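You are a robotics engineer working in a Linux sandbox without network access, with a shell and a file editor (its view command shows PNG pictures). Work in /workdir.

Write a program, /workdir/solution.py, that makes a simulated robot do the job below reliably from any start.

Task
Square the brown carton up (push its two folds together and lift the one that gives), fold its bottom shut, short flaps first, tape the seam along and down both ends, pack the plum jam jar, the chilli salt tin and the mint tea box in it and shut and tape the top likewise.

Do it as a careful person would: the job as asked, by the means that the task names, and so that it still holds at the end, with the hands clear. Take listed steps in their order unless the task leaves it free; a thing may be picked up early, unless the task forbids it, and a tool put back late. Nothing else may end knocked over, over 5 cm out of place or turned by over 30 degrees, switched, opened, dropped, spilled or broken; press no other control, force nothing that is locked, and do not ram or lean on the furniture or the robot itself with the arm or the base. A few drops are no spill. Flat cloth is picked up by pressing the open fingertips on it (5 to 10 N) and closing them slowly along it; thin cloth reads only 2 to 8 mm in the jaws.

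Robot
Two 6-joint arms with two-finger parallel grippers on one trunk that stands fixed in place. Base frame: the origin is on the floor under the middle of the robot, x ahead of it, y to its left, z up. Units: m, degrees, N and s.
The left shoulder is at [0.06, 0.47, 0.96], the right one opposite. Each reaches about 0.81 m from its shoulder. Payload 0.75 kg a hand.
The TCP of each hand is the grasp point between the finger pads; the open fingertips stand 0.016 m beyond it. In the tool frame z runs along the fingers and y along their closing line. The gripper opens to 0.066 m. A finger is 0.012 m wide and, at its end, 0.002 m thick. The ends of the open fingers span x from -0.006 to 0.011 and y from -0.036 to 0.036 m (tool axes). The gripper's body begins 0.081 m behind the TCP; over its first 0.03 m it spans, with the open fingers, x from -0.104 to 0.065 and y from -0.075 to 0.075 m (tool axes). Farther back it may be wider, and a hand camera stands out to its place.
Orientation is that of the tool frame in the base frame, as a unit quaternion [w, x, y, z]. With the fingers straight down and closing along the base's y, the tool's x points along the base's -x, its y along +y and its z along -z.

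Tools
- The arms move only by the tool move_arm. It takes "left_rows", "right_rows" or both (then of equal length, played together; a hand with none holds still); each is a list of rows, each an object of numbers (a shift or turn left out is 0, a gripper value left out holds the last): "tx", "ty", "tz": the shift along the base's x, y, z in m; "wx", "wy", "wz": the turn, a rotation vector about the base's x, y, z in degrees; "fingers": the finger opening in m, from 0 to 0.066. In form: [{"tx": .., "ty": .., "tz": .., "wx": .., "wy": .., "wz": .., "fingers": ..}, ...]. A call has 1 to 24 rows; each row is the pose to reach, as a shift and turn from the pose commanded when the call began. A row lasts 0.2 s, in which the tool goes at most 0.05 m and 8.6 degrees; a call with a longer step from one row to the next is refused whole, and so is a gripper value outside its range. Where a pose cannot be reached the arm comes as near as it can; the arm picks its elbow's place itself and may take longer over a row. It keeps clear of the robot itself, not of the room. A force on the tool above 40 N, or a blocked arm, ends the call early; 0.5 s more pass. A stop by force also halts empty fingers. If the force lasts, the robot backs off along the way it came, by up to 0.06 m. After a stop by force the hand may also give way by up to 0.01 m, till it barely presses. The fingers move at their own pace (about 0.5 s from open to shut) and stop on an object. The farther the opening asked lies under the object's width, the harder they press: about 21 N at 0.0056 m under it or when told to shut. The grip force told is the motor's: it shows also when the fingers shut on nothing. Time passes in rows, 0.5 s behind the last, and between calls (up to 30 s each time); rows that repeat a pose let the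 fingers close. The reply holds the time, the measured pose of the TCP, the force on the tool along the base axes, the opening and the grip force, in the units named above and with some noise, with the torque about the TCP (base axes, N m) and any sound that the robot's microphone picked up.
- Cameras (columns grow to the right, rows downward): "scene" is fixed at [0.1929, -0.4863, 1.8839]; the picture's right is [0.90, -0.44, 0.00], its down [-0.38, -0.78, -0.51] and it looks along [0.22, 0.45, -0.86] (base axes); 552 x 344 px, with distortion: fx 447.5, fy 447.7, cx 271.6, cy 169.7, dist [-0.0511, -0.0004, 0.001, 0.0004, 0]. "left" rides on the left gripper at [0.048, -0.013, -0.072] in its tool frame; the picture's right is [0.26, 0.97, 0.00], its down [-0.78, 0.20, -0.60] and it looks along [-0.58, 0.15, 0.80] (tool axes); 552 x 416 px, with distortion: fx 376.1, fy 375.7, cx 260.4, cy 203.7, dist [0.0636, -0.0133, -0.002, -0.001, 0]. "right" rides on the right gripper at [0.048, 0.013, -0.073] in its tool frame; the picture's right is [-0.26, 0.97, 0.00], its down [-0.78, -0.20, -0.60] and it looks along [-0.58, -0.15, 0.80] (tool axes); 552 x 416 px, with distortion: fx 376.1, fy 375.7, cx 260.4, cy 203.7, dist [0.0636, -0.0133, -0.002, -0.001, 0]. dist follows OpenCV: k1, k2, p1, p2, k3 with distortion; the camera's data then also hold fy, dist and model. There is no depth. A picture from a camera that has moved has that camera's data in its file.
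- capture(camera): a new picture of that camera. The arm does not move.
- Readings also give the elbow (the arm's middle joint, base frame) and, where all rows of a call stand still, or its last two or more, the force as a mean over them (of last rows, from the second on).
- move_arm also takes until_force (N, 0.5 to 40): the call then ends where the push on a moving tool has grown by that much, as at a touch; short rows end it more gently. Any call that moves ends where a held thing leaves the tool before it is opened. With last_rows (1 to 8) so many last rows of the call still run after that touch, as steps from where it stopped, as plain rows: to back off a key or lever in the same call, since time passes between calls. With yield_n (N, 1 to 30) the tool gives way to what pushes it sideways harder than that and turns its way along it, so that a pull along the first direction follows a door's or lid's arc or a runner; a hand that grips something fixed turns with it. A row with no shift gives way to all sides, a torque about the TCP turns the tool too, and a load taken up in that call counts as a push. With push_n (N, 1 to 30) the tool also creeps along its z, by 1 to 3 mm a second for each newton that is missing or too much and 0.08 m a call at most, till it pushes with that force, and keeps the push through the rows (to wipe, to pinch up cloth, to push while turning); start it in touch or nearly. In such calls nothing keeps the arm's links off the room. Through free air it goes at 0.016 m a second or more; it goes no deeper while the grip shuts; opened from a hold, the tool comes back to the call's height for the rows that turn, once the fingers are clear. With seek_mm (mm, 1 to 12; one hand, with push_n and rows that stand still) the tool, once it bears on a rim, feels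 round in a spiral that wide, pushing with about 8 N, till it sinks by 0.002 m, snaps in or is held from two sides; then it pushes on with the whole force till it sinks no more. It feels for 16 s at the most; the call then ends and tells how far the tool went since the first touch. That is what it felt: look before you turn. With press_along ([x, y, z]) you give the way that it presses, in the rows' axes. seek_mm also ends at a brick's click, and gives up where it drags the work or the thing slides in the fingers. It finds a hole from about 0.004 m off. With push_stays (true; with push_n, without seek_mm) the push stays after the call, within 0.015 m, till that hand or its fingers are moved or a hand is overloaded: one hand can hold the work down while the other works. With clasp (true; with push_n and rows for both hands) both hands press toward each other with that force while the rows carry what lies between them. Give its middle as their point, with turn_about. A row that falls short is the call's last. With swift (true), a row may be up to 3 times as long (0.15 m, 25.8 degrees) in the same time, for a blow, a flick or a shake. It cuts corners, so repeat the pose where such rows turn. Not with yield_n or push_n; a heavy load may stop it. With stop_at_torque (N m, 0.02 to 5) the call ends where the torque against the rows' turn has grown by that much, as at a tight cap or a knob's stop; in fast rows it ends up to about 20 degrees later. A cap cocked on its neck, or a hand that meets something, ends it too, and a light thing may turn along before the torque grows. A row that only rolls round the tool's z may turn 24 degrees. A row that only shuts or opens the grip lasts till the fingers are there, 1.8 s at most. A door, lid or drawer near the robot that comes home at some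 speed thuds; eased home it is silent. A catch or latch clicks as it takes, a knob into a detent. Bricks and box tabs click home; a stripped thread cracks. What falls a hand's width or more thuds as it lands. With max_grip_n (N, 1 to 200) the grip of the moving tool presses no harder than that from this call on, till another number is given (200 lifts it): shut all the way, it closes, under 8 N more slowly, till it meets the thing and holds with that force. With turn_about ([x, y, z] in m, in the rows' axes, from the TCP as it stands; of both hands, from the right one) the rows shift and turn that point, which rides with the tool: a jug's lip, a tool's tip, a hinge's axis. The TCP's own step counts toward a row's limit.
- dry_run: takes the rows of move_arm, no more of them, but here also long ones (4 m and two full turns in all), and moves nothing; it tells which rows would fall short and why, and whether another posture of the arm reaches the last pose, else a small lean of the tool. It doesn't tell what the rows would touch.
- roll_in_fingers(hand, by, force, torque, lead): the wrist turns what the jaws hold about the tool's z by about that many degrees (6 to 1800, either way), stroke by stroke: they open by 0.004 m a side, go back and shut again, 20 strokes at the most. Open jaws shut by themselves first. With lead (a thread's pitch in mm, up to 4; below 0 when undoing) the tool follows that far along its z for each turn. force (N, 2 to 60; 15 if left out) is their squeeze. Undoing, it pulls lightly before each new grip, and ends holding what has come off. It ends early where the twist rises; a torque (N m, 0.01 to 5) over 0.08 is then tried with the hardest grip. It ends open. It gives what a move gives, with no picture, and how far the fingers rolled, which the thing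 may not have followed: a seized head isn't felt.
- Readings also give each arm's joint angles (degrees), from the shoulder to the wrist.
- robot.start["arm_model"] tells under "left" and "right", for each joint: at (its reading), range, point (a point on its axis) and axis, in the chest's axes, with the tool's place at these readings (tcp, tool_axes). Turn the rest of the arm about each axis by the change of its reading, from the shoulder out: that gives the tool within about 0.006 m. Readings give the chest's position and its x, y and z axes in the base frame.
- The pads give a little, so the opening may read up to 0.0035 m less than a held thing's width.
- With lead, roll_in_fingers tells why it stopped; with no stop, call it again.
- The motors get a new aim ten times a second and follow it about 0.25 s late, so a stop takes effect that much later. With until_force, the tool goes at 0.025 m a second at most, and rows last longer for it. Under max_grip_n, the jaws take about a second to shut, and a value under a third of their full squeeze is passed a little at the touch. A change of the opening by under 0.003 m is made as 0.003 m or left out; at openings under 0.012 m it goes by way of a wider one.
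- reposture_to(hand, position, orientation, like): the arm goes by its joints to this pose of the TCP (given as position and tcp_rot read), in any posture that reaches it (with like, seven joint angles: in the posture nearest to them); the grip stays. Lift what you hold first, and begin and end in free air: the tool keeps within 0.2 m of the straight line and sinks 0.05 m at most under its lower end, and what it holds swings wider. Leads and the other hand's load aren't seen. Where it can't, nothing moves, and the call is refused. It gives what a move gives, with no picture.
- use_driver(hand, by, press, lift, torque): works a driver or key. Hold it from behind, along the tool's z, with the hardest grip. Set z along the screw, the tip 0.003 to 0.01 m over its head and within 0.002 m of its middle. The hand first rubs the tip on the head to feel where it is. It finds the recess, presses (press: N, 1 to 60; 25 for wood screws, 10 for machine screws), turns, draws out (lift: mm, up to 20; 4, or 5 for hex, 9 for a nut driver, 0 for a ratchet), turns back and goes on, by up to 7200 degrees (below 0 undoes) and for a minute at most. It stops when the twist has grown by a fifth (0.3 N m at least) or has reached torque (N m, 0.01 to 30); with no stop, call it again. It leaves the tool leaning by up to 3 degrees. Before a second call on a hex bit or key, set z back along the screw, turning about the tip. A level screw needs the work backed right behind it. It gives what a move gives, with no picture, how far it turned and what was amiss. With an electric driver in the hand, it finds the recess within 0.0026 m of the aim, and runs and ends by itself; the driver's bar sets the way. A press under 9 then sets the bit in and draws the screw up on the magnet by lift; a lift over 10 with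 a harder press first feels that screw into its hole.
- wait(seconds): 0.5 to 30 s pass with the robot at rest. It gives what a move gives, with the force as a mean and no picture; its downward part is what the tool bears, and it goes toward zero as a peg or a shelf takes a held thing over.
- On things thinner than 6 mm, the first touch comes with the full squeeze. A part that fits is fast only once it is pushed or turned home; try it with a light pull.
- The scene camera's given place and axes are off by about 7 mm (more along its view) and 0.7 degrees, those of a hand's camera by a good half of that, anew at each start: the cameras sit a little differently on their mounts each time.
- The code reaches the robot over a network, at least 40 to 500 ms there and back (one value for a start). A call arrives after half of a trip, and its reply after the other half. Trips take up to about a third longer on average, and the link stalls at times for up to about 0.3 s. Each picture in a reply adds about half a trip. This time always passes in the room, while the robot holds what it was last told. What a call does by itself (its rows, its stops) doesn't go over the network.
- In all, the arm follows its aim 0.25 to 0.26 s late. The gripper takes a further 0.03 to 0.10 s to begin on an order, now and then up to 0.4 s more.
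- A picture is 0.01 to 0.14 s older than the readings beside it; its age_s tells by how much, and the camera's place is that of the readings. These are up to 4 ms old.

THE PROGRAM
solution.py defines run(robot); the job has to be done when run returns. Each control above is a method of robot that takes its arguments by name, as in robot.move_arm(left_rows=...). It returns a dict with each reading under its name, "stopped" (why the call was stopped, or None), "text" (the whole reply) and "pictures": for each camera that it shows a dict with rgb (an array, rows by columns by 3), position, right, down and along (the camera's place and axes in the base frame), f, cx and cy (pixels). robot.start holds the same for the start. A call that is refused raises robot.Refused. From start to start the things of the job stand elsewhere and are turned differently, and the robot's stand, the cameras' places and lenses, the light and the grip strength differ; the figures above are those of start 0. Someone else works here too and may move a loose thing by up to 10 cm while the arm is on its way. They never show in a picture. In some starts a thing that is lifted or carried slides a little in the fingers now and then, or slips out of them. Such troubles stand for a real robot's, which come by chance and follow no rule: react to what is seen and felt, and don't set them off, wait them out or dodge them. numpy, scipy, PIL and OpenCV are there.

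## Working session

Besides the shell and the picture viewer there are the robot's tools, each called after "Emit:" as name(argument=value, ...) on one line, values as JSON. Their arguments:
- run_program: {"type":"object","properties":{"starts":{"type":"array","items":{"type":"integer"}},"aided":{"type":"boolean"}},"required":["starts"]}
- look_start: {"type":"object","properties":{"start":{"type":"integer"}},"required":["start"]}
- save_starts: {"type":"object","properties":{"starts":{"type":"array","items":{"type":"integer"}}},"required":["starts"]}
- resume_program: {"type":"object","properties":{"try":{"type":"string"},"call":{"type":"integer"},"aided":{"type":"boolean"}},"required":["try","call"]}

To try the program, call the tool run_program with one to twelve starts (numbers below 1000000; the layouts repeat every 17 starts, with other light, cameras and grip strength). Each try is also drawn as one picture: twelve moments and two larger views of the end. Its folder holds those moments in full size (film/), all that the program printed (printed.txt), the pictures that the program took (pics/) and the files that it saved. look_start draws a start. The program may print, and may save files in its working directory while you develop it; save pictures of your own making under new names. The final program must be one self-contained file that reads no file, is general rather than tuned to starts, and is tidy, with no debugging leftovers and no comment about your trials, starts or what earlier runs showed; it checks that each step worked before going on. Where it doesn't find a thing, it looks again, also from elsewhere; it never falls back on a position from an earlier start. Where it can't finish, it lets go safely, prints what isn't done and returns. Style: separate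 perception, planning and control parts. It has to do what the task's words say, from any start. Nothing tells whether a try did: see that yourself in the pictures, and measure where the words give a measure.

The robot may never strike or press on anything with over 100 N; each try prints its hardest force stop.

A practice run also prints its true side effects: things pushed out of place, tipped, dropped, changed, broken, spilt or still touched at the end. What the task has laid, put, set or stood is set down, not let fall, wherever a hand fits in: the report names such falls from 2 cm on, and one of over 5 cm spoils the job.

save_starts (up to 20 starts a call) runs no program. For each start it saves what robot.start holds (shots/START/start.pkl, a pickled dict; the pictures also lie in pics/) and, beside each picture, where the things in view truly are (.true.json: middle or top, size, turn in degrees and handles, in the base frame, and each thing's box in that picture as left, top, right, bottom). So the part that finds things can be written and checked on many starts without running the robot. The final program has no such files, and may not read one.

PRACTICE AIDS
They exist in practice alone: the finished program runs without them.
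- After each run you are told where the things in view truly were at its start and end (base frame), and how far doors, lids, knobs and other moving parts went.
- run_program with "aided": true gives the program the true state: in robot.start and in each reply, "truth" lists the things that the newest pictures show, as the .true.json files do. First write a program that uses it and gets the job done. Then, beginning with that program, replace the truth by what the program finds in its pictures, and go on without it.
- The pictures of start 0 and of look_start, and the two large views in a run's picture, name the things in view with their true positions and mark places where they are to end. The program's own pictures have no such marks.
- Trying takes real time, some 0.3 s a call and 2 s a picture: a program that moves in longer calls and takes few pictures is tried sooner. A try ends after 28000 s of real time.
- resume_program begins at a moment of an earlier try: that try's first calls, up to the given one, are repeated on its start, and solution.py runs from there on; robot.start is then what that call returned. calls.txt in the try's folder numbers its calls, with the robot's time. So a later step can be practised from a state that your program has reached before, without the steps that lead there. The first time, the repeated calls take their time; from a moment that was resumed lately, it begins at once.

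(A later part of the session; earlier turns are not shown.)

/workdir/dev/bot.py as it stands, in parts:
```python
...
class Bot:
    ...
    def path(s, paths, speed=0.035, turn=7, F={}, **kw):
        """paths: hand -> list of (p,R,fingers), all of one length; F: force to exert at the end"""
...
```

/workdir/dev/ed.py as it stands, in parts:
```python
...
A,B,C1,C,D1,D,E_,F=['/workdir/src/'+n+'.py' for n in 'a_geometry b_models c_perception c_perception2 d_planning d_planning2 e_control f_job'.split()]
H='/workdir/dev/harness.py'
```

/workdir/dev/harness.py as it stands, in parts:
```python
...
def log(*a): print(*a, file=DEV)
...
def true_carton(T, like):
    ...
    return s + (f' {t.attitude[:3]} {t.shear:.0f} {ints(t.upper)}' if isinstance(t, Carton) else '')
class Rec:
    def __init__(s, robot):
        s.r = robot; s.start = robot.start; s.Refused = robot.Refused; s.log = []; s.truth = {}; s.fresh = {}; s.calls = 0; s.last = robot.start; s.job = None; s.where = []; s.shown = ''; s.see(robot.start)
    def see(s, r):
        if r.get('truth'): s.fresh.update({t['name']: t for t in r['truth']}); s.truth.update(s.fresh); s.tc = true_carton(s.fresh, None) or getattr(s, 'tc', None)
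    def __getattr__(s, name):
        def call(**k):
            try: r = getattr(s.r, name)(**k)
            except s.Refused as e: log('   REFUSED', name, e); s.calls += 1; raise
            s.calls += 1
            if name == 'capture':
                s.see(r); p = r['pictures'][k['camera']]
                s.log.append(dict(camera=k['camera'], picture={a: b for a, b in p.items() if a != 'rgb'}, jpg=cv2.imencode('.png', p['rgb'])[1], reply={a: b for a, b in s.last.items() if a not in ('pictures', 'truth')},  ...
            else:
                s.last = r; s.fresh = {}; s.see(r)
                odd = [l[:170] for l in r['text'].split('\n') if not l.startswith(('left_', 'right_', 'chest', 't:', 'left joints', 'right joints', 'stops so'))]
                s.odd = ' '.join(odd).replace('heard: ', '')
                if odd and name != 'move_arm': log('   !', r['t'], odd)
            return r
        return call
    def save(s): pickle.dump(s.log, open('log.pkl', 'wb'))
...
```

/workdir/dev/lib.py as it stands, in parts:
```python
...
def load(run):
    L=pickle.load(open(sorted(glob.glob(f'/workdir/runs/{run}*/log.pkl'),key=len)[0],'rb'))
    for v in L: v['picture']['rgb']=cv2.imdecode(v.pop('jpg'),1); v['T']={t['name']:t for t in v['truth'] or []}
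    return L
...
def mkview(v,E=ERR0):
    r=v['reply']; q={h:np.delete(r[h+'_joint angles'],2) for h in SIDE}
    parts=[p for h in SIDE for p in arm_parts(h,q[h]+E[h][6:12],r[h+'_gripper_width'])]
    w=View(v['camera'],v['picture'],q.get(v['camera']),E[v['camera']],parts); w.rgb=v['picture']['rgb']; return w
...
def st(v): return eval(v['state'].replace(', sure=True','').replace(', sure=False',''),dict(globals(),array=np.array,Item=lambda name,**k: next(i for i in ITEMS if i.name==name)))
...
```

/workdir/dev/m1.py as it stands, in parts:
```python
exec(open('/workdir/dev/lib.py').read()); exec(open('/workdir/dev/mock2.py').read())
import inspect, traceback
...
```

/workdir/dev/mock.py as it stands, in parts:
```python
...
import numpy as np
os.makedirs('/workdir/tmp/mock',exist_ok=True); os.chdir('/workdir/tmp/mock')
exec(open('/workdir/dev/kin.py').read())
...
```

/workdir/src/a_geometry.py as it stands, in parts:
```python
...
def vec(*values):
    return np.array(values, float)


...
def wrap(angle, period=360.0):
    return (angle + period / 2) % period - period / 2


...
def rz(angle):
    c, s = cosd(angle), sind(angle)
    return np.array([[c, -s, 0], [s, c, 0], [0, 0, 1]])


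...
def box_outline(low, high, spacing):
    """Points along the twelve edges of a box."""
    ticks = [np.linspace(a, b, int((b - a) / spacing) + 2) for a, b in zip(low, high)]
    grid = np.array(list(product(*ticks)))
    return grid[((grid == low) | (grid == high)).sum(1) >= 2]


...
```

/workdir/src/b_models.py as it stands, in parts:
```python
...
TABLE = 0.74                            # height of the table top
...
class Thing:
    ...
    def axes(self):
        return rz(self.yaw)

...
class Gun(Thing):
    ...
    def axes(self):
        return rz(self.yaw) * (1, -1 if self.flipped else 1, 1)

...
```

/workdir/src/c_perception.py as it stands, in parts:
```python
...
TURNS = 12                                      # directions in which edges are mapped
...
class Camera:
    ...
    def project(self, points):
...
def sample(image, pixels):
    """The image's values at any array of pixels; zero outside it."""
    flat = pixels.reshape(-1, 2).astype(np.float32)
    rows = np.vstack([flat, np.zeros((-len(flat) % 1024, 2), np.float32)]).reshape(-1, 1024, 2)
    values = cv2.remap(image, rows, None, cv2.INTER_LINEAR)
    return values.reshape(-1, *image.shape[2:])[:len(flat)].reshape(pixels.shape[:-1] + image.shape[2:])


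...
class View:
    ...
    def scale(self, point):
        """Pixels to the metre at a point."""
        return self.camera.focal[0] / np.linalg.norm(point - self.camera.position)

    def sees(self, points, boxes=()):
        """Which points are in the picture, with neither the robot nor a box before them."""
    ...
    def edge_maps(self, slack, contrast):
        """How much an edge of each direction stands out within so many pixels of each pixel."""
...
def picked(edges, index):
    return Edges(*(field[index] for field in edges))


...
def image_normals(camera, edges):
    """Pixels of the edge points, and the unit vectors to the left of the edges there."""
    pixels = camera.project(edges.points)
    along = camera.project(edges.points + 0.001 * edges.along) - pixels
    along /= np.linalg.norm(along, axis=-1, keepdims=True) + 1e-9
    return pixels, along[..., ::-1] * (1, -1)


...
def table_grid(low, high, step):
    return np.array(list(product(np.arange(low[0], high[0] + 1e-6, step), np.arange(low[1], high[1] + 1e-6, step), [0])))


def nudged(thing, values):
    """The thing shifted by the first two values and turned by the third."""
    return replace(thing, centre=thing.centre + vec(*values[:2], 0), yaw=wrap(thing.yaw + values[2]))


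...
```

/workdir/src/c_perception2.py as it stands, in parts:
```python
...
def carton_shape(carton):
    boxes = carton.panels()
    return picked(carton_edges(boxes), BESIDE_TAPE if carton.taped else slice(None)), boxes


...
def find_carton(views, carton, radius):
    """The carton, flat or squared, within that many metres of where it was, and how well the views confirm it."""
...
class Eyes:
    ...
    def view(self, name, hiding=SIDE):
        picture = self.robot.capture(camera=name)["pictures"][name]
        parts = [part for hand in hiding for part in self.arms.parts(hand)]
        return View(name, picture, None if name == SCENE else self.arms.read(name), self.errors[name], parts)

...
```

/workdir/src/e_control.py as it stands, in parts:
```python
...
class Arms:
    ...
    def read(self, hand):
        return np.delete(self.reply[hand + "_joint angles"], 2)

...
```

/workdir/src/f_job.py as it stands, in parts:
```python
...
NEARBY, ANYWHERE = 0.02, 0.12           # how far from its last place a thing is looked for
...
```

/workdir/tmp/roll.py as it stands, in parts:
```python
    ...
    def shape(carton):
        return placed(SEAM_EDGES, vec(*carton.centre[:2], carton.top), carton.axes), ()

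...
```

```bash
cd /workdir; cat src/d_planning2.py
```

```text
def both(value_of):
    return {hand: value_of(hand) for hand in SIDE}


def raised(step, height):
    return {hand: shifted(pose, height * Z) for hand, pose in step.items()}


def overlooking(hand, target):
    """A pose from which a hand's camera sees what lies round a point."""
    return reachable(hand, looking(hand, target, rz(heading(target - shoulder(hand))) @ ry(-5) @ DOWN, 0.33))


# ---- Squaring the carton up ----

def opened(flat, angle):
    """The carton that the flat one becomes when its near fold is lifted by that angle."""
    return Carton(flat.point(0, 0.075 - HALF_SHORT * cosd(angle), 0.002 + HALF_SHORT * sind(angle)), flat.yaw,
                  "lying", 90 - angle)


def drag_stroke(flat, place):
    """Poses of the flat carton in a stroke that takes it to its place, or as near as the hands can turn it."""
    turn = wrap(place.yaw - flat.yaw)
    end = place.centre - np.interp(abs(turn), [46, 60], [0, 0.07]) * X
    return [Flat(flat.centre + (end - flat.centre) * share, flat.yaw + np.clip(turn, -46, 46) * share)
            for share in np.linspace(0, 1, 7)]


def dragging(stroke):
    """Both hands' fingertips on the flat carton along a stroke."""
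    middle = (stroke[0].yaw + stroke[-1].yaw) / 2
    return [both(lambda hand: at_tip(flat.point(*rz(-middle) @ Y * 0.1 * SIDE[hand]) + 0.011 * Z,
                                     rx(-8 * SIDE[hand]) @ DOWN)) for flat in stroke]


def squaring_place(flat, gun, things):
    """Where the flat carton has room to be squared, and whether the gun would be in its way."""
    least = max(thing.centre[1] for thing in things) + 0.31
    gun_points = np.concatenate(GUN_PARTS) @ gun.axes.T + gun.centre
    most = min(0.07, gun_points[:, 1].min() - 0.26)
    place = Flat(vec(SQUARING_X, max(least, min(most, flat.centre[1])), TABLE), 0)
    first = drag_stroke(flat, place)
    boxes = [box for pose in (*first[1:], *drag_stroke(first[-1], place), opened(place, 135)) for box in pose.boxes()]
    return place, clearance([gun_points], boxes) < 0.012


def pinning(flat, short, height):
    """Left fingertips so far short of the upper layer's edge, beneath which the lower layer stands out a little."""
    return at_tip(flat.point(-0.1195 - short, 0.085, height), flat.axes @ ry(-42) @ frame(-Z, Y))


def hooking(flat, angle):
    """Right hand with its lower finger under the near fold, which it has lifted by that angle."""
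    tilt = np.interp(angle, [45, 100], [18, 45])
    fold = vec(-0.04, -0.03, 0.007) + rx(-angle) @ vec(0, -0.152, 0) - 0.002 * sind(angle) * Y
    under = rx(min(tilt - 5, 90 - angle)) @ Z * np.interp(angle, [30, 80], [0.0105, 0.02])
    return at_tip(flat.point(*(fold - under)), flat.axes @ rx(tilt) @ DOWN, 0.05, -1)


def hook_push(flat, angle):
    """Force that pushes the two folds together and keeps the finger under the near one."""
    return flat.axes @ vec(-0.3, 1, -0.6 * min(angle / 60, 1)) * np.interp(angle, [8, 30, 60], [5.9, 3.5, 2.3])


# ---- Standing it up and turning it over ----

def pinching(carton, tipped, opening, back=0.0):
    """Both hands at the short bottom flaps of a carton that is tipped so far from lying towards bottom up."""
    def pose(hand):
        R = carton.axes @ ry(tipped - 62) @ DOWN
        return Pose(carton.point(*ry(tipped) @ vec(-0.1095, HALF_LONG * SIDE[hand], 0)) - back * R[:, 2], R, opening)

    return both(pose)


def pinching_from_above(carton, opening):
    return {hand: pose._replace(R=carton.axes @ ry(-10 * SIDE[hand]) @ DOWN)
            for hand, pose in pinching(carton, 90, opening).items()}


def moved_to(carton, place, share, height):
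    """The carton so far on its way to a place, with its middle at that height."""
    centre = carton.centre + (place.centre - carton.centre) * share
    return replace(carton, centre=vec(*centre[:2], height), yaw=carton.yaw + wrap(place.yaw - carton.yaw) * share)


def standing_up(carton):
    """Steps that lift the lying carton, tip it and set it down bottom up, and the carton as it then stands."""
    lifted = replace(carton, centre=vec(0.45, min(carton.centre[1], 0.04), 0.885))
    stood = Carton(vec(0.345, 0, MIDDLE_HEIGHT["bottom up"]), 0, "bottom up", carton.shear)
    steps = [pinching(replace(carton, centre=carton.centre + 0.03 * Z), 0, 0.0)]
    steps += [pinching(moved_to(lifted, stood, share, 0.885 + 0.007 * sind(180 * share)), 90 * share, 0.0)
              for share in np.linspace(0, 1, 10)]
    return steps, stood


def spinning(carton):
    """Steps that carry the standing carton by its flaps to the work place."""
    low = MIDDLE_HEIGHT["bottom up"] - 0.001
    way = [(share, low + 0.011) for share in np.linspace(0, 1, 7)] + [(1, low)]
    return [pinching_from_above(moved_to(carton, WORK, *point), 0.0) for point in way]


def holding_ends(carton, gap):
    """Both hands' shut fingertips so far from the carton's end walls."""
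    return both(lambda hand: at_tip(carton.point(0, SIDE[hand] * (0.111 + gap), 0.022),
                                    carton.axes @ rx(-45 * SIDE[hand]) @ rz(-90 * SIDE[hand]) @ DOWN))


def strayed(carton):
    """Whether the squared carton is too far from its work place for the hands to reach all round it."""
    place = PLACES[carton.attitude]
    return np.linalg.norm((carton.centre - place.centre)[:2]) > 0.028 or abs(wrap(carton.yaw - place.yaw)) > 9


def clasping(middle, yaw, turned, slope, gap):
    """The hands on the end walls: the open left one turns the carton, the right one's tips are the pivot."""
    axes, up = rz(yaw), ry(-turned) @ Z
    fingers = -(cosd(slope) * Y + sind(slope) * up)
    left = axes @ frame(fingers, np.cross(fingers, ry(-turned) @ X))
    right = axes @ frame(cosd(48) * Y - sind(48) * ry(-20) @ Z, ry(-20) @ Z) @ rz(-90)
    return {LEFT: at_tip(middle + axes @ Y * (0.109 + gap + 0.004 * abs(sind(slope))), left, OPEN),
            RIGHT: at_tip(middle - axes @ Y * (0.111 + gap), right)}


def turning_over(carton):
    """(middle, yaw, turned, slope) at each stage of turning the clasped carton over and setting it down."""
    here, there, end = carton.centre * (1, 1, 0), vec(0.365, 0.03, 0), PACKING.centre * (1, 1, 0)
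    stages = [(here + 0.85 * Z, carton.yaw, 0, 30), (here + 0.862 * Z, carton.yaw, 0, 28), (there + 0.875 * Z, -28, 0, 10)]
    stages += [(there + height * Z, -28, turned, slope) for turned, slope, height in (
        (20, 5, 0.895), (45, 0, 0.9), (70, 0, 0.9), (90, 0, 0.9), (112, 0, 0.895), (135, 0, 0.89), (160, -3, 0.88),
        (180, -6, 0.85))]
    return stages + [(end + 0.825 * Z, PACKING.yaw, 180, -17), (end + 0.805 * Z, PACKING.yaw, 180, -22)]


# ---- Folding flaps ----

SHORT_FLAP, LONG_FLAP = {LEFT: FAR, RIGHT: NEAR}, {LEFT: INNER, RIGHT: OUTER}


def overfolding(carton, angle, off=0.002):
    """Both hands on the short flaps of the empty carton, which they can fold far past level."""
    radius, lean = np.interp(angle, [110, 150], [0.05, 0.035]), np.interp(angle, [0, 90, 120, 170], [25, 18, 14, 0])
    return both(lambda hand: at_tip(carton.flap_point(SHORT_FLAP[hand], angle, radius, off, 0.008),
                                    carton.axes @ rx(-SIDE[hand] * lean) @ ry(-6) @ DOWN))


def spreading(carton, walls, angle):
    """Both hands on the inner faces of two opposite flaps."""
    if walls is SHORT_FLAP:
        turns, radius, off = {LEFT: ry(-10), RIGHT: ry(0)}, 0.055, -0.004
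    else:
        turns, radius, off = {LEFT: ry(-18) @ rx(-5), RIGHT: rx(20) @ ry(8)}, 0.06, -0.007
    return both(lambda hand: at_tip(carton.flap_point(walls[hand], angle, radius, off), carton.axes @ turns[hand] @ DOWN))


def tucking(carton, angle, off=0.002, radius=0.052, along=0.012):
    """Both hands on the short flaps of the full carton: the left one shut, the right one with its nearer finger."""
    return {LEFT: at_tip(carton.flap_point(FAR, angle, radius, off + 0.002, along), carton.axes @ rx(-42) @ rz(-90) @ DOWN),
            RIGHT: at_tip(carton.flap_point(NEAR, angle, radius, off, along), carton.axes @ rx(10) @ ry(3) @ DOWN, OPEN, -1)}


def straddling(carton, depth):
    """The open right hand with a finger on each short flap."""
    return at_tip(carton.point(0.026, 0.046, SHORT_CREASE - depth), carton.axes @ rx(10) @ ry(3) @ DOWN, OPEN, 1)


def folding_long(carton, hand, angle, radius=0.06, off=0.005):
    """A hand on its long flap, so far along it that the two hands pass each other at the seam."""
    share = np.clip(angle / 60, 0, 1)
    turn = rx(-14) @ ry(-34) if hand == LEFT else rx(14 - 14 * share) @ rz(-8 - 4 * share) @ ry(40 + 15 * share)
    along = 0.028 if hand == LEFT else -0.012
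    return at_tip(carton.flap_point(LONG_FLAP[hand], angle, radius, off, along), carton.axes @ turn @ DOWN)


def propping(carton, angle, off=0.005):
    """The right fingertips low on the outer flap, in line with the left ones."""
    pose = folding_long(carton, RIGHT, max(angle, rest_angle(carton, RIGHT)), 0.04, off)
    return shifted(pose, carton.axes @ Y * 0.035)


def rest_angle(carton, hand):
    return min(carton.upper[LONG_FLAP[hand]], 40)


def before_long(carton, hand):
    return folding_long(carton, hand, rest_angle(carton, hand), 0.063, 0.024)


def flap_push(carton, hand, angle):
    """Force that holds a long flap at that angle."""
    return carton.axes @ vec(SIDE[hand] * cosd(angle), 0, -sind(angle)) * (2.2 + 0.085 * angle)


def barring(carton, along=-0.012, height=0.0, across=-0.023):
    """The right fingers laid across the seam, which holds both long flaps down."""
    R = carton.axes @ rz(-6) @ ry(62) @ DOWN
    return at_tip(carton.on_top(across, along, height) + 0.003 * R[:, 0], R)


# ---- The tape gun ----

WALL = HALF_LONG + 0.002 + ROLLER               # from the carton's middle to the roller on an end wall


def gun_hover(grasp):
    return shifted(grasp, 0.11 * Z + 0.035 * unit(grasp.R[:, 0] * (1, 1, 0)))


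def gun_grasp(gun):
    """The left hand round the gun's handle, askew as far as its last joint demands and leant as the deck allows."""
    for skew, lean in product(sorted(range(-24, 25, 2), key=abs), (25, 20, 15, 10, 5)):
        grasp = Pose(gun.point(-0.199, 0.033, -0.0025), rz(gun.yaw + skew) @ ry(-lean) @ DOWN @ rz(180), 0.05)
        way = np.array([postures(LEFT, reachable(LEFT, pose))[0]
                        for pose in (grasp, gun_hover(grasp), shifted(grasp, 0.2 * Z))])
        if (np.abs(way[:, 5]).max() < 164 and np.ptp(way[:, 5]) < 90
                and clearance(arm_parts(LEFT, way[0], grasp.opening), ROOM[1:]) > 0.012):
            return grasp
    raise OutOfReach("the left hand cannot take the tape gun")


def gun_load(hold, weight=4.0):
    return Load(weight, vec(0.05, 0, 0.06), hold.roller, [hold.roller + part @ hold.axes.T for part in GUN_PARTS])


def relaying(gun, others):
    """The left hand round the end of the fallen gun's handle, and its poses as it lays the dangling gun out."""
    def way(turn):
        R = rz(GUN_REST.yaw + turn + 180 * gun.flipped) @ DOWN
        arc = [Pose(GUN_REST.point(0.012 - 0.274 * cosd(angle), 0.0335, 0.25 * sind(angle) - 0.0025), R, 0.0)
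               for angle in np.linspace(80, 0, 9)]
        return [Pose(gun.point(-0.262, 0.0335, -0.0025), rz(gun.yaw + turn) @ DOWN, 0.046), shifted(arc[0], 0.05 * Z), *arc]

    def room(poses):
        ends = [postures(LEFT, reachable(LEFT, pose))[0] for pose in (poses[0], poses[1], poses[-1])]
        return min(clearance(arm_parts(LEFT, ends[0], 0.046), ROOM[1:] + others), min(map(joint_margin, ends)) / 1000)

    poses = max(way(0), way(180), key=room)
    if room(poses) < -0.003:
        raise OutOfReach("the left hand cannot get at the fallen tape gun")
    return poses[0], poses[1:]


DANGLING = Load(4.0, 0.12 * Z, TIP * Z, [box_outline(vec(-0.04, -0.075, 0.1), vec(0.04, 0.075, 0.275), 0.014)])


def rolling(hold, carton, along, height, lean, across=0.0):
    """Left hand with the roller so far along the seam and above the top, and the gun leant ahead so far."""
    R = carton.axes @ rx(-lean) @ np.column_stack([-Z, -Y, -X]) @ hold.axes.T
    return Pose(carton.on_top(across, along, height) - R @ hold.roller, R, 0.0)


def inspecting(hand, carton):
    """A pose from which a hand's camera sees its end wall of the shut carton, and the top."""
    side = SIDE[hand]
    R = carton.axes @ (rz(-55) if hand == LEFT else rz(90)) @ ry(-10) @ DOWN
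    return reachable(hand, looking(hand, carton.point(0, side * 0.09, 0.03), R, 0.24))


# ---- Packing ----

Grasp = namedtuple("Grasp", "thing pose")       # the thing's yaw is that of the hand
Slot = namedtuple("Slot", "along floor tilt")
SLOTS = (Slot(-0.062, 0.748, -3), Slot(0.002, 0.7445, 12), Slot(0.066, 0.748, 25))
GRIP_DEPTH = 0.01                               # of the tool's centre point under a thing's top


def share_slots(things):
    """The farther off a thing stands, the more the hand leans to reach it, and the farther is its slot."""
    order = sorted(things, key=lambda thing: np.linalg.norm(thing.centre - shoulder(RIGHT)))
    return {thing.item: slot for thing, slot in zip(order, SLOTS)}


def thing_grasp(thing, tilt, others):
    """The right hand round a thing's top, turned so that the fingers miss its neighbours."""
    def pose(yaw):
        return reachable(RIGHT, Pose(thing.centre - GRIP_DEPTH * Z, rz(yaw) @ ry(-tilt) @ DOWN, OPEN))

    def merit(yaw):
        room = clearance(arm_parts(RIGHT, postures(RIGHT, pose(yaw))[0], OPEN)[:-2], ROOM[1:] + others)
        return min(room, 0.012) - abs(yaw - 10) * 1e-5

    yaw = max(wrap(thing.yaw, 90) + vec(-90, 0, 90) if thing.item.square else range(-60, 91, 15), key=merit)
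    return Grasp(replace(thing, yaw=yaw), pose(yaw))


def setting(grasp, place):
    """The pose in which the hand stands the grasped thing at a place."""
    turn = rz(place.yaw - grasp.thing.yaw)
    return Pose(place.centre + turn @ (grasp.pose.p - grasp.thing.centre), turn @ grasp.pose.R, 0.0)


def drawn_back(pose, height):
    """The hand raised, and backed the way it leans, so that its camera sees what it was at."""
    return shifted(pose, height * (Z - 0.8 * pose.R[:, 2] * (1, 1, 0)))


def thing_load(thing, grasp):
    box, = thing.boxes()
    outline = box.centre + box_outline(-box.half, box.half, 0.014) @ box.axes.T
    return Load(1.0, 0.02 * Z, TIP * Z, [(outline - grasp.p) @ grasp.R])


def in_slot(carton, item, slot):
    return Standing(vec(*carton.point(0, slot.along, 0)[:2], slot.floor + item.height), carton.yaw + 90, item)
```

View /workdir/tmp/m.png

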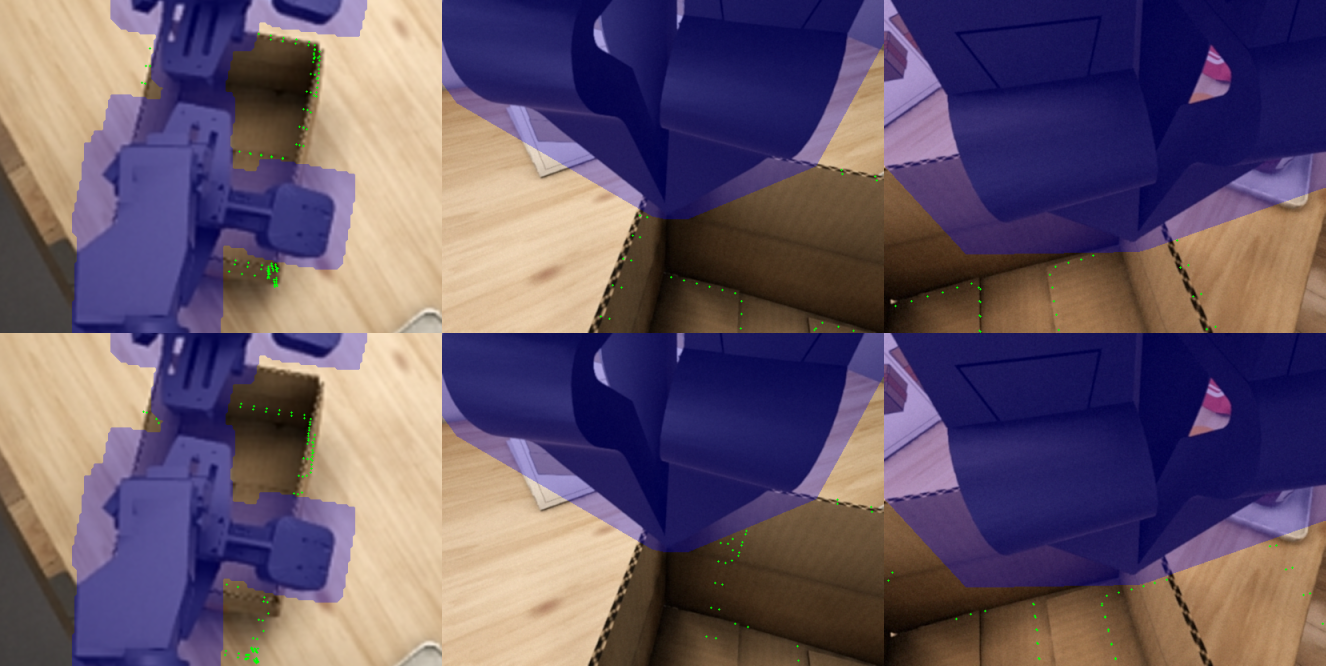

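```bash
cd /workdir; grep -h "= carton" runs/083_start10/dev.txt | cut -c1-220 | head -60
```

```text
  = carton pics 20.. shares [0.92] cpu 0.1 found [386 -22 740] -11.2 true None 
  = carton pics 25.. shares [0.83] cpu 0.4 found [385 -22 740] -11.5 true [381 -22 740] -11.0 
  = carton pics 28.. shares [0.79, 0.21] cpu 0.7 found [468 22 740] -1.3 true [464 23 740] -0.6 
  = carton pics 31.. shares [0.9] cpu 0.3 found [469 22 740] -0.9 true [464 23 740] -0.6 
  = carton pics 34.. shares [0.7, 0.32] cpu 1.0 found [477 116 819] -3.1 lyi -2 [-0 0 0 0] true [473 117 819] -2.7 lyi -2 [0 0 0 0] 
  = carton pics 37.. shares [0.71] cpu 0.7 found [477 115 819] -3.1 lyi -2 [-0 0 0 0] true [473 117 819] -2.7 lyi -2 [0 0 0 0] 
  = carton pics 40.. shares [0.7] cpu 0.7 found [476 115 819] -3.0 lyi -2 [0 0 0 -0] true [473 117 819] -2.7 lyi -2 [0 0 0 0] 
  = carton pics 43.. shares [0.8, 0.32] cpu 1.3 found [343 0 864] -0.4 bot -0 [-0 -0 -0 -0] true [340 1 864] 0.3 bot 0 [-0 -0 0 0] 
  = carton pics 46.. shares [0.79] cpu 0.7 found [343 0 864] -0.4 bot -0 [-0 -1 -0 -0] true [340 1 864] 0.3 bot 0 [-0 -0 0 0] 
  = carton pics 49.. shares [0.87, 0.48] cpu 1.3 found [377 43 864] -46.7 bot 0 [-0 -0 -0 -0] true [374 42 864] -46.5 bot 0 [-0 1 0 0] 
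  = carton pics 52.. shares [0.88] cpu 0.7 found [377 43 864] -46.7 bot 0 [-0 -0 -0 0] true [374 42 864] -46.5 bot 0 [-0 1 0 0] 
  = carton pics 55.. shares [0.75] cpu 0.7 found [378 42 864] -46.2 bot 1 [-0 0 -0 0] true [374 42 864] -46.5 bot 0 [-0 1 0 0] 
  = carton pics 58.. shares [0.78] cpu 0.8 found [376 40 864] -47.2 bot 2 [90 98 -2 -0] true [372 42 864] -47.5 bot 2 [89 93 0 0] 
  = carton pics 61.. shares [0.75] cpu 0.7 found [376 41 864] -47.3 bot 1 [96 95 -1 1] true [372 42 864] -47.5 bot 2 [89 93 0 0] 
  = carton pics 64.. shares [0.73] cpu 0.5 found [382 45 864] -49.7 bot 2 [90 90 90 90] true [378 46 864] -49.7 bot 3 [90 93 90 87] 
  = carton pics 73.. shares [0.75, 0.5] cpu 1.5 found [383 45 864] -50.0 bot 3 [90 90 90 90] true [378 46 864] -49.7 bot 2 [90 93 90 90] 
  = carton pics 79.. shares [0.76] cpu 0.7 found [383 45 864] -50.0 bot 3 [90 90 90 90] true [378 46 864] -49.7 bot 2 [90 93 90 90] 
  = carton pics 82.. shares [0.8] cpu 0.7 found [382 45 864] -49.8 bot 2 [90 90 90 90] true [378 46 864] -49.7 bot 2 [90 93 90 90] 
  = carton pics 85.. shares [0.68, 0.43] cpu 1.4 found [386 14 790] -43.0 upr -2 [0 -2 1 1] true [381 15 790] -43.1 upr -2 [-0 0 1 1] 
  = carton pics 88.. shares [0.59, 0.65] cpu 1.7 found [346 -18 790] -46.8 upr -5 [-8 -3 -1 0] true [381 15 790] -43.1 upr -2 [-0 0 1 1] BAD
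  = carton pics 91.. shares [0.65] cpu 0.8 found [339 -25 790] -47.1 upr -4 [-9 -4 4 -2] true [381 15 790] -43.1 upr -2 [-0 0 1 1] BAD
  = carton pics 94.. shares [0.48, 0.51] cpu 1.9 found [355 11 790] -52.5 upr -2 [-24 -26 6 0] true [372 30 790] -52.6 upr -2 [-2 0 1 1] BAD
  = carton pics 97.. shares [0.52, 0.58] cpu 1.8 found [375 28 790] -51.9 upr -4 [-30 -17 1 1] true [372 30 790] -52.6 upr -2 [-2 0 1 1] BAD
  = carton pics 100.. shares [0.59, 0.59] cpu 1.8 found [377 29 790] -52.5 upr -3 [-38 -21 1 3] true [372 30 790] -52.6 upr -2 [-2 0 1 1] BAD
  = carton pics 103.. shares [0.69] cpu 0.2 found [369 40 790] -51.6 upr -2 [-34 -24 -23 -30] true None 
  = carton pics 104.. shares [0.72] cpu 0.2 found [369 41 790] -51.7 upr -2 [-36 -24 -23 -30] true None 
  = carton pics 105.. shares [0.72] cpu 0.8 found [369 41 790] -51.8 upr -2 [-35 -25 -22 -31] true [365 41 790] -52.2 upr -2 [-2 0 -21 -27] BAD
  = carton pics 108.. shares [0.67, 0.65] cpu 1.4 found [363 37 790] -42.7 upr -2 [-26 -24 -21 -31] true [358 36 790] -43.1 upr -2 [-1 0 -21 -27] BAD
  = carton pics 111.. shares [0.68] cpu 0.2 found [364 36 790] -42.5 upr -2 [-31 -23 -22 -30] true None 
  = carton pics 112.. shares [0.69] cpu 0.7 found [363 37 790] -42.3 upr -2 [-25 -26 -21 -31] true [358 36 790] -43.1 upr -2 [-1 0 -21 -27] BAD
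  = carton pics 115.. shares [0.7, 0.71] cpu 1.5 found [364 36 790] -42.8 upr -2 [-28 -23 -21 -31] true [360 36 790] -42.9 upr -2 [-1 0 -21 -27] BAD
  = carton pics 118.. shares [0.71] cpu 0.2 found [364 35 790] -42.5 upr -2 [-28 -23 -22 -30] true None 
  = carton pics 122.. shares [0.62] cpu 0.5 found [364 34 790] -41.7 upr 1 [-29 -17 -24 -29] true [360 36 790] -42.9 upr -2 [-1 0 -21 -27] BAD
  = carton pics 126.. shares [0.67] cpu 0.2 found [366 37 790] -42.6 upr -1 [-24 -13 -22 -30] true None 
  = carton pics 130.. shares [0.71] cpu 0.5 found [365 37 790] -42.7 upr -1 [-29 -19 -24 -30] true [361 37 790] -43.1 upr -2 [-1 1 -21 -27] BAD
  = carton pics 134.. shares [0.62] cpu 0.2 found [369 39 790] -42.6 upr 0 [-34 -21 -21 -29] true [364 40 790] -43.5 upr -2 [-1 1 -21 -27] BAD
  = carton pics 138.. shares [0.61] cpu 0.5 found [369 39 790] -42.7 upr 0 [-33 -24 -22 -29] true [364 40 790] -43.5 upr -2 [-1 1 -21 -27] BAD
  = carton pics 142.. shares [0.64] cpu 0.2 found [368 39 790] -43.0 upr -0 [-35 -26 -23 -29] true [364 40 790] -43.5 upr -2 [-1 1 -21 -27] BAD
  = carton pics 146.. shares [0.58, 0.59] cpu 1.1 found [369 39 790] -42.6 upr -1 [-31 -26 -25 -29] true [364 40 790] -43.5 upr -2 [-1 1 -21 -27] BAD
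  = carton pics 150.. shares [0.51, 0.53] cpu 1.5 found [359 24 790] -43.8 upr -5 [-26 -25 -26 -27] true [364 40 790] -43.5 upr -2 [-1 1 -21 -27] BAD
  = carton pics 153.. shares [0.54, 0.56] cpu 1.7 found [367 39 790] -43.4 upr -2 [-27 -22 -21 -29] true [364 40 790] -43.5 upr -2 [-1 1 -21 -27] BAD
  = carton pics 156.. shares [0.56, 0.56] cpu 1.8 found [370 39 790] -42.8 upr -0 [-28 -19 -23 -28] true [364 40 790] -43.5 upr -2 [-1 1 -21 -27] BAD
  = carton pics 159.. shares [0.76] cpu 0.5 found [371 32 790] -46.9 upr -3 [90 90 90 90] true [367 33 790] -46.9 upr -2 [90 90 90 86] 
  = carton pics 168.. shares [0.73, 0.42] cpu 1.4 found [371 32 790] -47.1 upr -2 [90 90 90 90] true [367 33 790] -46.9 upr -3 [90 90 90 90] 
```

```bash
cd /workdir; cat > dev/mkbench.py <<'EOF'
exec(open('/workdir/dev/lib.py').read())
import re
src=open('/workdir/dev/harness.py').read(); exec(src[src.index('def mm'):src.index('class Rec')])
os.makedirs('/workdir/tmp/bench',exist_ok=True)
for d in sorted(sum((glob.glob(f'/workdir/runs/{a}*') for a in sys.argv[1:]),[])):
    run=d.split('/')[-1]
    if not os.path.exists(d+'/log.pkl'): continue
    L=pickle.load(open(d+'/log.pkl','rb')); cases=[]
    for l in open(d+'/dev.txt'):
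        m=re.match(r'  = carton pics (\d+)\.\.',l)
        if not m: continue
        n=int(m.group(1)); idx=[n]
        while idx[-1]+1<len(L) and L[idx[-1]+1]['camera']!='scene' and L[idx[-1]+1]['where']==L[n]['where']: idx.append(idx[-1]+1)
        try: dd,_,E=st(L[n])
        except Exception as e: print(run,n,e); continue
        T={t['name']:t for i in idx for t in L[i]['truth'] or []}
        true=true_carton(T,dd['cartons'][0])
        cases.append(dict(run=run,n=n,where=L[n]['where'],line=l.strip(),E=E,guesses=[repr(c) for c in dd['cartons']],true=repr(true),pics=[{k:L[i][k] for k in ('camera','picture','jpg','reply')} for i in idx]))
    pickle.dump(cases,open(f'/workdir/tmp/bench/{run}.pkl','wb')); print(run,len(cases),sum(c['true']!='None' for c in cases),end=' | ')
EOF
sed -i 's/^os.makedirs/np.set_printoptions(precision=7)\nos.makedirs/' dev/mkbench.py
python dev/mkbench.py 076 077 078 083; du -sh tmp/bench; cat src/a_geometry.py | head -90
```

```text
076_start15 16 15 | 076_start4 14 13 | 076_start7 16 15 | 076_start9 29 27 | 077_start0 18 16 | 077_start1 32 29 | 077_start15 23 20 | 077_start2 32 29 | 077_start4 25 22 | 077_start7 31 29 | 078_start15 34 31 | 078_start3 34 31 | 078_start4 40 34 | 078_start5 10 7 | 078_start6 32 29 | 078_start8 4 3 | 083_start10 44 38 | 083_start11 21 18 | 083_start12 18 15 | 083_start13 39 33 | 083_start14 17 15 | 083_start16 19 17 | 083_start5 37 33 | 083_start8 49 45 | 489M	tmp/bench
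"""Square a flat carton up, tape its bottom, pack three things in it and tape its top.

Parts: geometry, models of the things, perception, planning, control, and the job itself.
Units are metres, degrees and newtons; places are in the robot's base frame.
"""
from collections import namedtuple
from contextlib import suppress
from dataclasses import dataclass, replace
from functools import cache
from itertools import permutations, product

import cv2
import numpy as np
from scipy.spatial import cKDTree
from scipy.spatial.transform import Rotation

# ======================================================================================
# Geometry
# ======================================================================================

X, Y, Z = np.eye(3)
LEFT, RIGHT = "left", "right"
SIDE = {LEFT: 1, RIGHT: -1}
DOWN = np.diag([-1.0, 1.0, -1.0])       # fingers down, closing along the base's y
TIP = 0.016                             # fingertips beyond the tool's centre point
OPEN = 0.066                            # widest opening of the fingers
UPPER_ARM, FOREARM, HAND = (0.06, 0.0, 0.3), 0.3, 0.1997
JOINT_LOW = np.array([-170, -102, 4, -170, -102, -169.0])       # short of the stops by the readings' errors
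JOINT_HIGH = np.array([170, 70, 176, 170, 124, 169.0])

Pose = namedtuple("Pose", "p R opening")
Box = namedtuple("Box", "centre axes half")


class Trouble(Exception):
    """A step did not work."""


class OutOfReach(Trouble):
    """An arm cannot take a pose."""


def vec(*values):
    return np.array(values, float)


def unit(v):
    return np.asarray(v, float) / np.linalg.norm(v)


def sind(angle):
    return np.sin(np.radians(angle))


def cosd(angle):
    return np.cos(np.radians(angle))


def wrap(angle, period=360.0):
    return (angle + period / 2) % period - period / 2


def heading(v):
    return np.degrees(np.arctan2(v[1], v[0]))


def rx(angle):
    c, s = cosd(angle), sind(angle)
    return np.array([[1, 0, 0], [0, c, -s], [0, s, c]])


def ry(angle):
    c, s = cosd(angle), sind(angle)
    return np.array([[c, 0, s], [0, 1, 0], [-s, 0, c]])


def rz(angle):
    c, s = cosd(angle), sind(angle)
    return np.array([[c, -s, 0], [s, c, 0], [0, 0, 1]])


def from_rotvec(turn):
    return Rotation.from_rotvec(np.radians(turn)).as_matrix()


def to_rotvec(R):
    return np.degrees(Rotation.from_matrix(R).as_rotvec())


def frame(z, x):
```

```bash
cd /workdir; cat > dev/bl.py <<'EOF'
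exec(open('/workdir/dev/lib.py').read())
src=open('/workdir/dev/harness.py').read(); exec(src[src.index('def mm'):src.index('class Rec')])
ev=lambda s: eval(s,dict(globals(),array=np.array))
def cases(pattern='*'):
    for f in sorted(glob.glob(f'/workdir/tmp/bench/{pattern}.pkl')):
        for c in pickle.load(open(f,'rb')):
            c['true']=ev(c['true']); c['guesses']=[ev(g) for g in c['guesses']]; yield c
def views_of(c):
    out=[]
    for p in c['pics']:
        p['picture']['rgb']=cv2.imdecode(p['jpg'],1); out.append(mkview(p,c['E']))
    return out
def silhouette(view,boxes):
    m=np.zeros(view.free.shape,np.uint8)
    for b in boxes:
        P=b.centre+box_outline(-b.half,b.half,0.02)@b.axes.T
        P=P[(P-view.camera.position)@view.camera.axes[:,2]>0.015]
        if len(P)>2: cv2.fillConvexPoly(m,cv2.convexHull(np.clip(view.camera.project(P),-3000,3000).astype(np.int32)),1)
    return m
EOF
cat > tmp/t1.py <<'EOF'
exec(open('/workdir/dev/bl.py').read())
ims=[]
for run in ('083_start10','083_start13','083_start8','077_start1','078_start3','083_start16'):
    C=[c for c in cases(run) if isinstance(c['true'],Carton) and len(c['pics'])==3]
    c=C[min(len(C)-1,11)]
    for v in views_of(c):
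        table=TABLE*Z+table_grid((0.3,-0.5),(0.7,0.55),0.02)
        im=v.rgb if v.name=='scene' else v.rgb[::-1,::-1]
        ims.append(im)
save(ims,6,.42)
EOF
python tmp/t1.py
```

```text
(no output)
```

View /workdir/tmp/m.png

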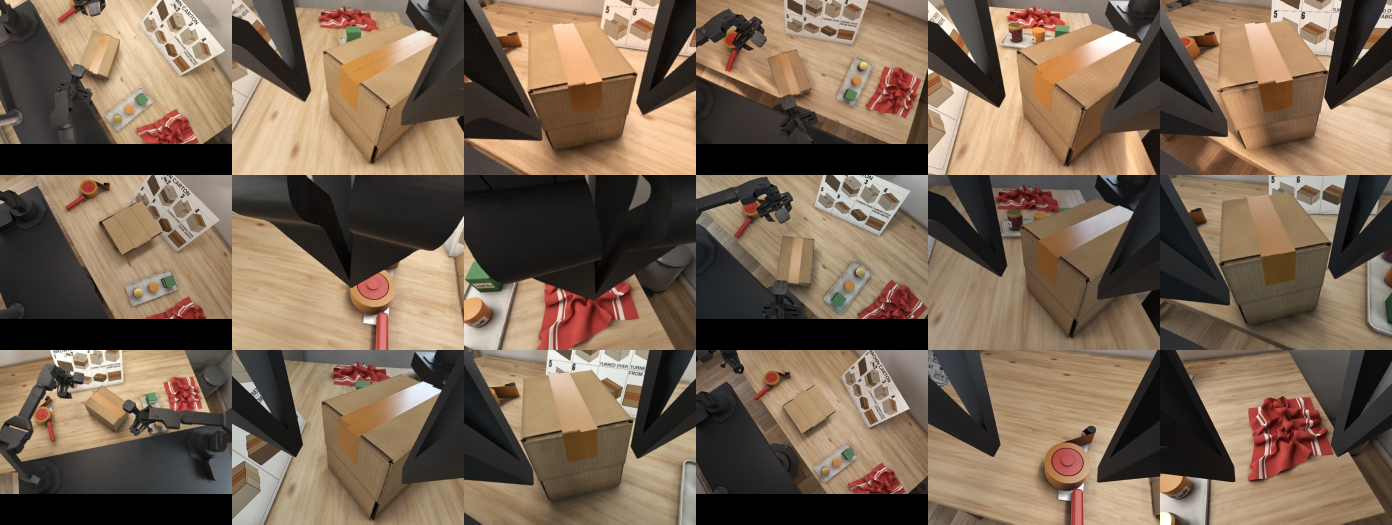

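```bash
cd /workdir; cat > tmp/t2.py <<'EOF'
exec(open('/workdir/dev/bl.py').read())
from multiprocessing import Pool
cv2.setNumThreads(1)
def work(run):
    rng=np.random.default_rng(1); out=[]
    for k,c in enumerate(cases(run)):
        t=c['true']
        if not isinstance(t,Carton): continue
        V=views_of(c); g=c['guesses'][0]
        if not isinstance(g,Carton) or g.attitude!=t.attitude: continue
        g=replace(g,centre=vec(*t.centre[:2],g.centre[2]),yaw=t.yaw,shear=t.shear,upper=t.upper)
        pos=find_carton(V,g,NEARBY); neg=[]
        for _ in range(2):
            d=rz(rng.uniform(0,360))@X*rng.uniform(.04,.1)
            neg.append(find_carton(V,nudged(g,(d[0],d[1],rng.uniform(-10,10))),NEARBY))
        out.append((run,c['n'],repr(g),[(repr(a),b) for a,b in [pos]+neg]))
    return out
np.set_printoptions(precision=7)
runs=['076_start9','077_start1','077_start2','077_start7','078_start15','078_start3','078_start4','078_start6','083_start10','083_start13','083_start5','083_start8']
with Pool(2) as p: R=sum(p.map(work,runs,1),[])
pickle.dump(R,open('tmp/fits.pkl','wb'))
P=np.array([r[3][0][1] for r in R]); N=np.array([x[1] for r in R for x in r[3][1:]])
print(len(P),np.percentile(P,[0,1,5,25,50]),np.percentile(N,[50,75,95,99,100]))
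EOF
time OMP_NUM_THREADS=1 OPENBLAS_NUM_THREADS=1 python tmp/t2.py
```

```text
344 [0.39      0.4995444 0.6082422 0.6984256 0.7416881] [0.4239381 0.4771581 0.5496196 0.6119399 0.7692308]
real	5m54.298s
user	11m0.195s
sys	0m15.765s
```

```bash
cd /workdir; cat > tmp/t3.py <<'EOF'
exec(open('/workdir/dev/bl.py').read())
from multiprocessing import Pool
cv2.setNumThreads(1)
R=pickle.load(open('tmp/fits.pkl','rb'))
def feats(v,maps,c):
    e,b=carton_shape(c); e=picked(e,v.sees(e.points,b))
    if not len(e.points): return None
    px,nm=image_normals(v.camera,e)
    turn=np.round(np.degrees(np.arctan2(nm[:,1],nm[:,0]))*TURNS/180).astype(int)%TURNS
    h=v.free.shape[0]; q=px.copy(); q[:,1]+=turn*h
    return np.column_stack([sample(m,q) for m in maps]+[px,np.linalg.norm(v.camera.project(e.points+.008*e.along)-px,axis=1)])
OPT=[(.002,.03),(.002,.1),(.0035,.03),(.0035,.1),(.0035,.25),(.005,.1)]
def work(run):
    out=[]; C={c['n']:c for c in cases(run)}
    for r in R:
        if r[0]!=run: continue
        V=views_of(C[r[1]]); g=ev(r[2])
        M=[[v.edge_maps(max(1.5,s*v.scale(g.centre)),k) for s,k in OPT] for v in V]
        out.append((run,r[1],C[r[1]]['where'],[[(v.name,feats(v,m,ev(f))) for v,m in zip(V,M)] for f,_ in r[3]],[(np.linalg.norm((ev(f).centre-g.centre)[:2]),wrap(ev(f).yaw-g.yaw),s) for f,s in r[3]]))
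    return out
with Pool(2) as p: F=sum(p.map(work,sorted({r[0] for r in R}),1),[])
pickle.dump(F,open('tmp/feats.pkl','wb'))
EOF
time OMP_NUM_THREADS=1 OPENBLAS_NUM_THREADS=1 timeout 570 python tmp/t3.py
```

```text
real	4m13.282s
user	7m59.024s
sys	0m4.394s
```

```bash
cd /workdir; cat > tmp/t4.py <<'EOF'
import pickle,numpy as np
np.set_printoptions(precision=3,suppress=True,linewidth=200)
F=pickle.load(open('tmp/feats.pkl','rb'))
def report(name,fn):
    P=[];N=[];worse=0
    for run,n,w,fits,info in F:
        s=[fn([(c,f) for c,f in x if f is not None]) for x in fits]
        if info[0][0]<.012: P.append(s[0])
        for a,i in zip(s[1:],info[1:]):
            if i[0]>.02: N.append(a); worse+=a>s[0]
    P,N=np.array(P),np.array(N); th=np.percentile(P,2)
    print(f'{name:28s}',np.percentile(P,[0,2,5,25,50]),np.percentile(N,[50,95,99,100]),'neg above p2: %.1f%%'%(100*(N>th).mean()),'worse',worse)
    return P,N
for k in range(6):
    report(f'mean {k}',lambda x: sum(f[:,k].sum() for c,f in x)/max(100,sum(len(f) for c,f in x)))
    report(f'sqrt {k}',lambda x: sum(f[:,k].sum() for c,f in x)/np.sqrt(max(100,sum(len(f) for c,f in x))))
    w=lambda c,f: np.clip(f[:,8],0,12)/8
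    report(f'len-weighted {k}',lambda x: sum((f[:,k]*w(c,f)).sum() for c,f in x)/max(50,sum(w(c,f).sum() for c,f in x)))
EOF
python tmp/t4.py
```

```text
mean 0                       [0.115 0.165 0.179 0.203 0.224] [0.047 0.12  0.158 0.223] neg above p2: 0.7% worse 0
sqrt 0                       [1.151 1.946 2.438 3.076 3.436] [0.7   1.767 2.2   3.369] neg above p2: 2.9% worse 0
len-weighted 0               [0.077 0.134 0.16  0.199 0.223] [0.044 0.122 0.176 0.225] neg above p2: 3.4% worse 2
mean 1                       [0.102 0.154 0.17  0.198 0.215] [0.042 0.109 0.144 0.207] neg above p2: 0.6% worse 0
sqrt 1                       [1.02  1.827 2.247 2.921 3.379] [0.634 1.611 2.039 3.123] neg above p2: 2.8% worse 0
len-weighted 1               [0.069 0.135 0.155 0.193 0.217] [0.039 0.107 0.158 0.207] neg above p2: 2.1% worse 0
mean 2                       [0.115 0.17  0.188 0.218 0.243] [0.05  0.128 0.166 0.231] neg above p2: 1.0% worse 0
sqrt 2                       [1.151 1.956 2.581 3.264 3.706] [0.759 1.948 2.348 3.488] neg above p2: 5.0% worse 0
len-weighted 2               [0.077 0.146 0.175 0.221 0.257] [0.051 0.146 0.204 0.244] neg above p2: 5.2% worse 1
mean 3                       [0.102 0.163 0.182 0.208 0.232] [0.045 0.116 0.157 0.213] neg above p2: 0.6% worse 0
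sqrt 3                       [1.02  1.833 2.37  3.11  3.576] [0.683 1.739 2.244 3.22 ] neg above p2: 4.0% worse 0
len-weighted 3               [0.069 0.142 0.164 0.213 0.245] [0.046 0.122 0.177 0.223] neg above p2: 2.7% worse 1
mean 4                       [0.079 0.127 0.155 0.181 0.199] [0.036 0.091 0.129 0.181] neg above p2: 1.2% worse 0
sqrt 4                       [0.786 1.534 1.935 2.648 3.169] [0.564 1.471 1.893 2.727] neg above p2: 4.4% worse 0
len-weighted 4               [0.053 0.124 0.146 0.186 0.206] [0.037 0.099 0.148 0.186] neg above p2: 2.1% worse 1
mean 5                       [0.114 0.173 0.204 0.235 0.265] [0.053 0.131 0.174 0.241] neg above p2: 1.0% worse 0
sqrt 5                       [1.139 2.003 2.652 3.515 4.087] [0.789 1.985 2.547 3.639] neg above p2: 4.9% worse 0
len-weighted 5               [0.078 0.15  0.191 0.242 0.273] [0.053 0.143 0.201 0.245] neg above p2: 4.3% worse 2
```

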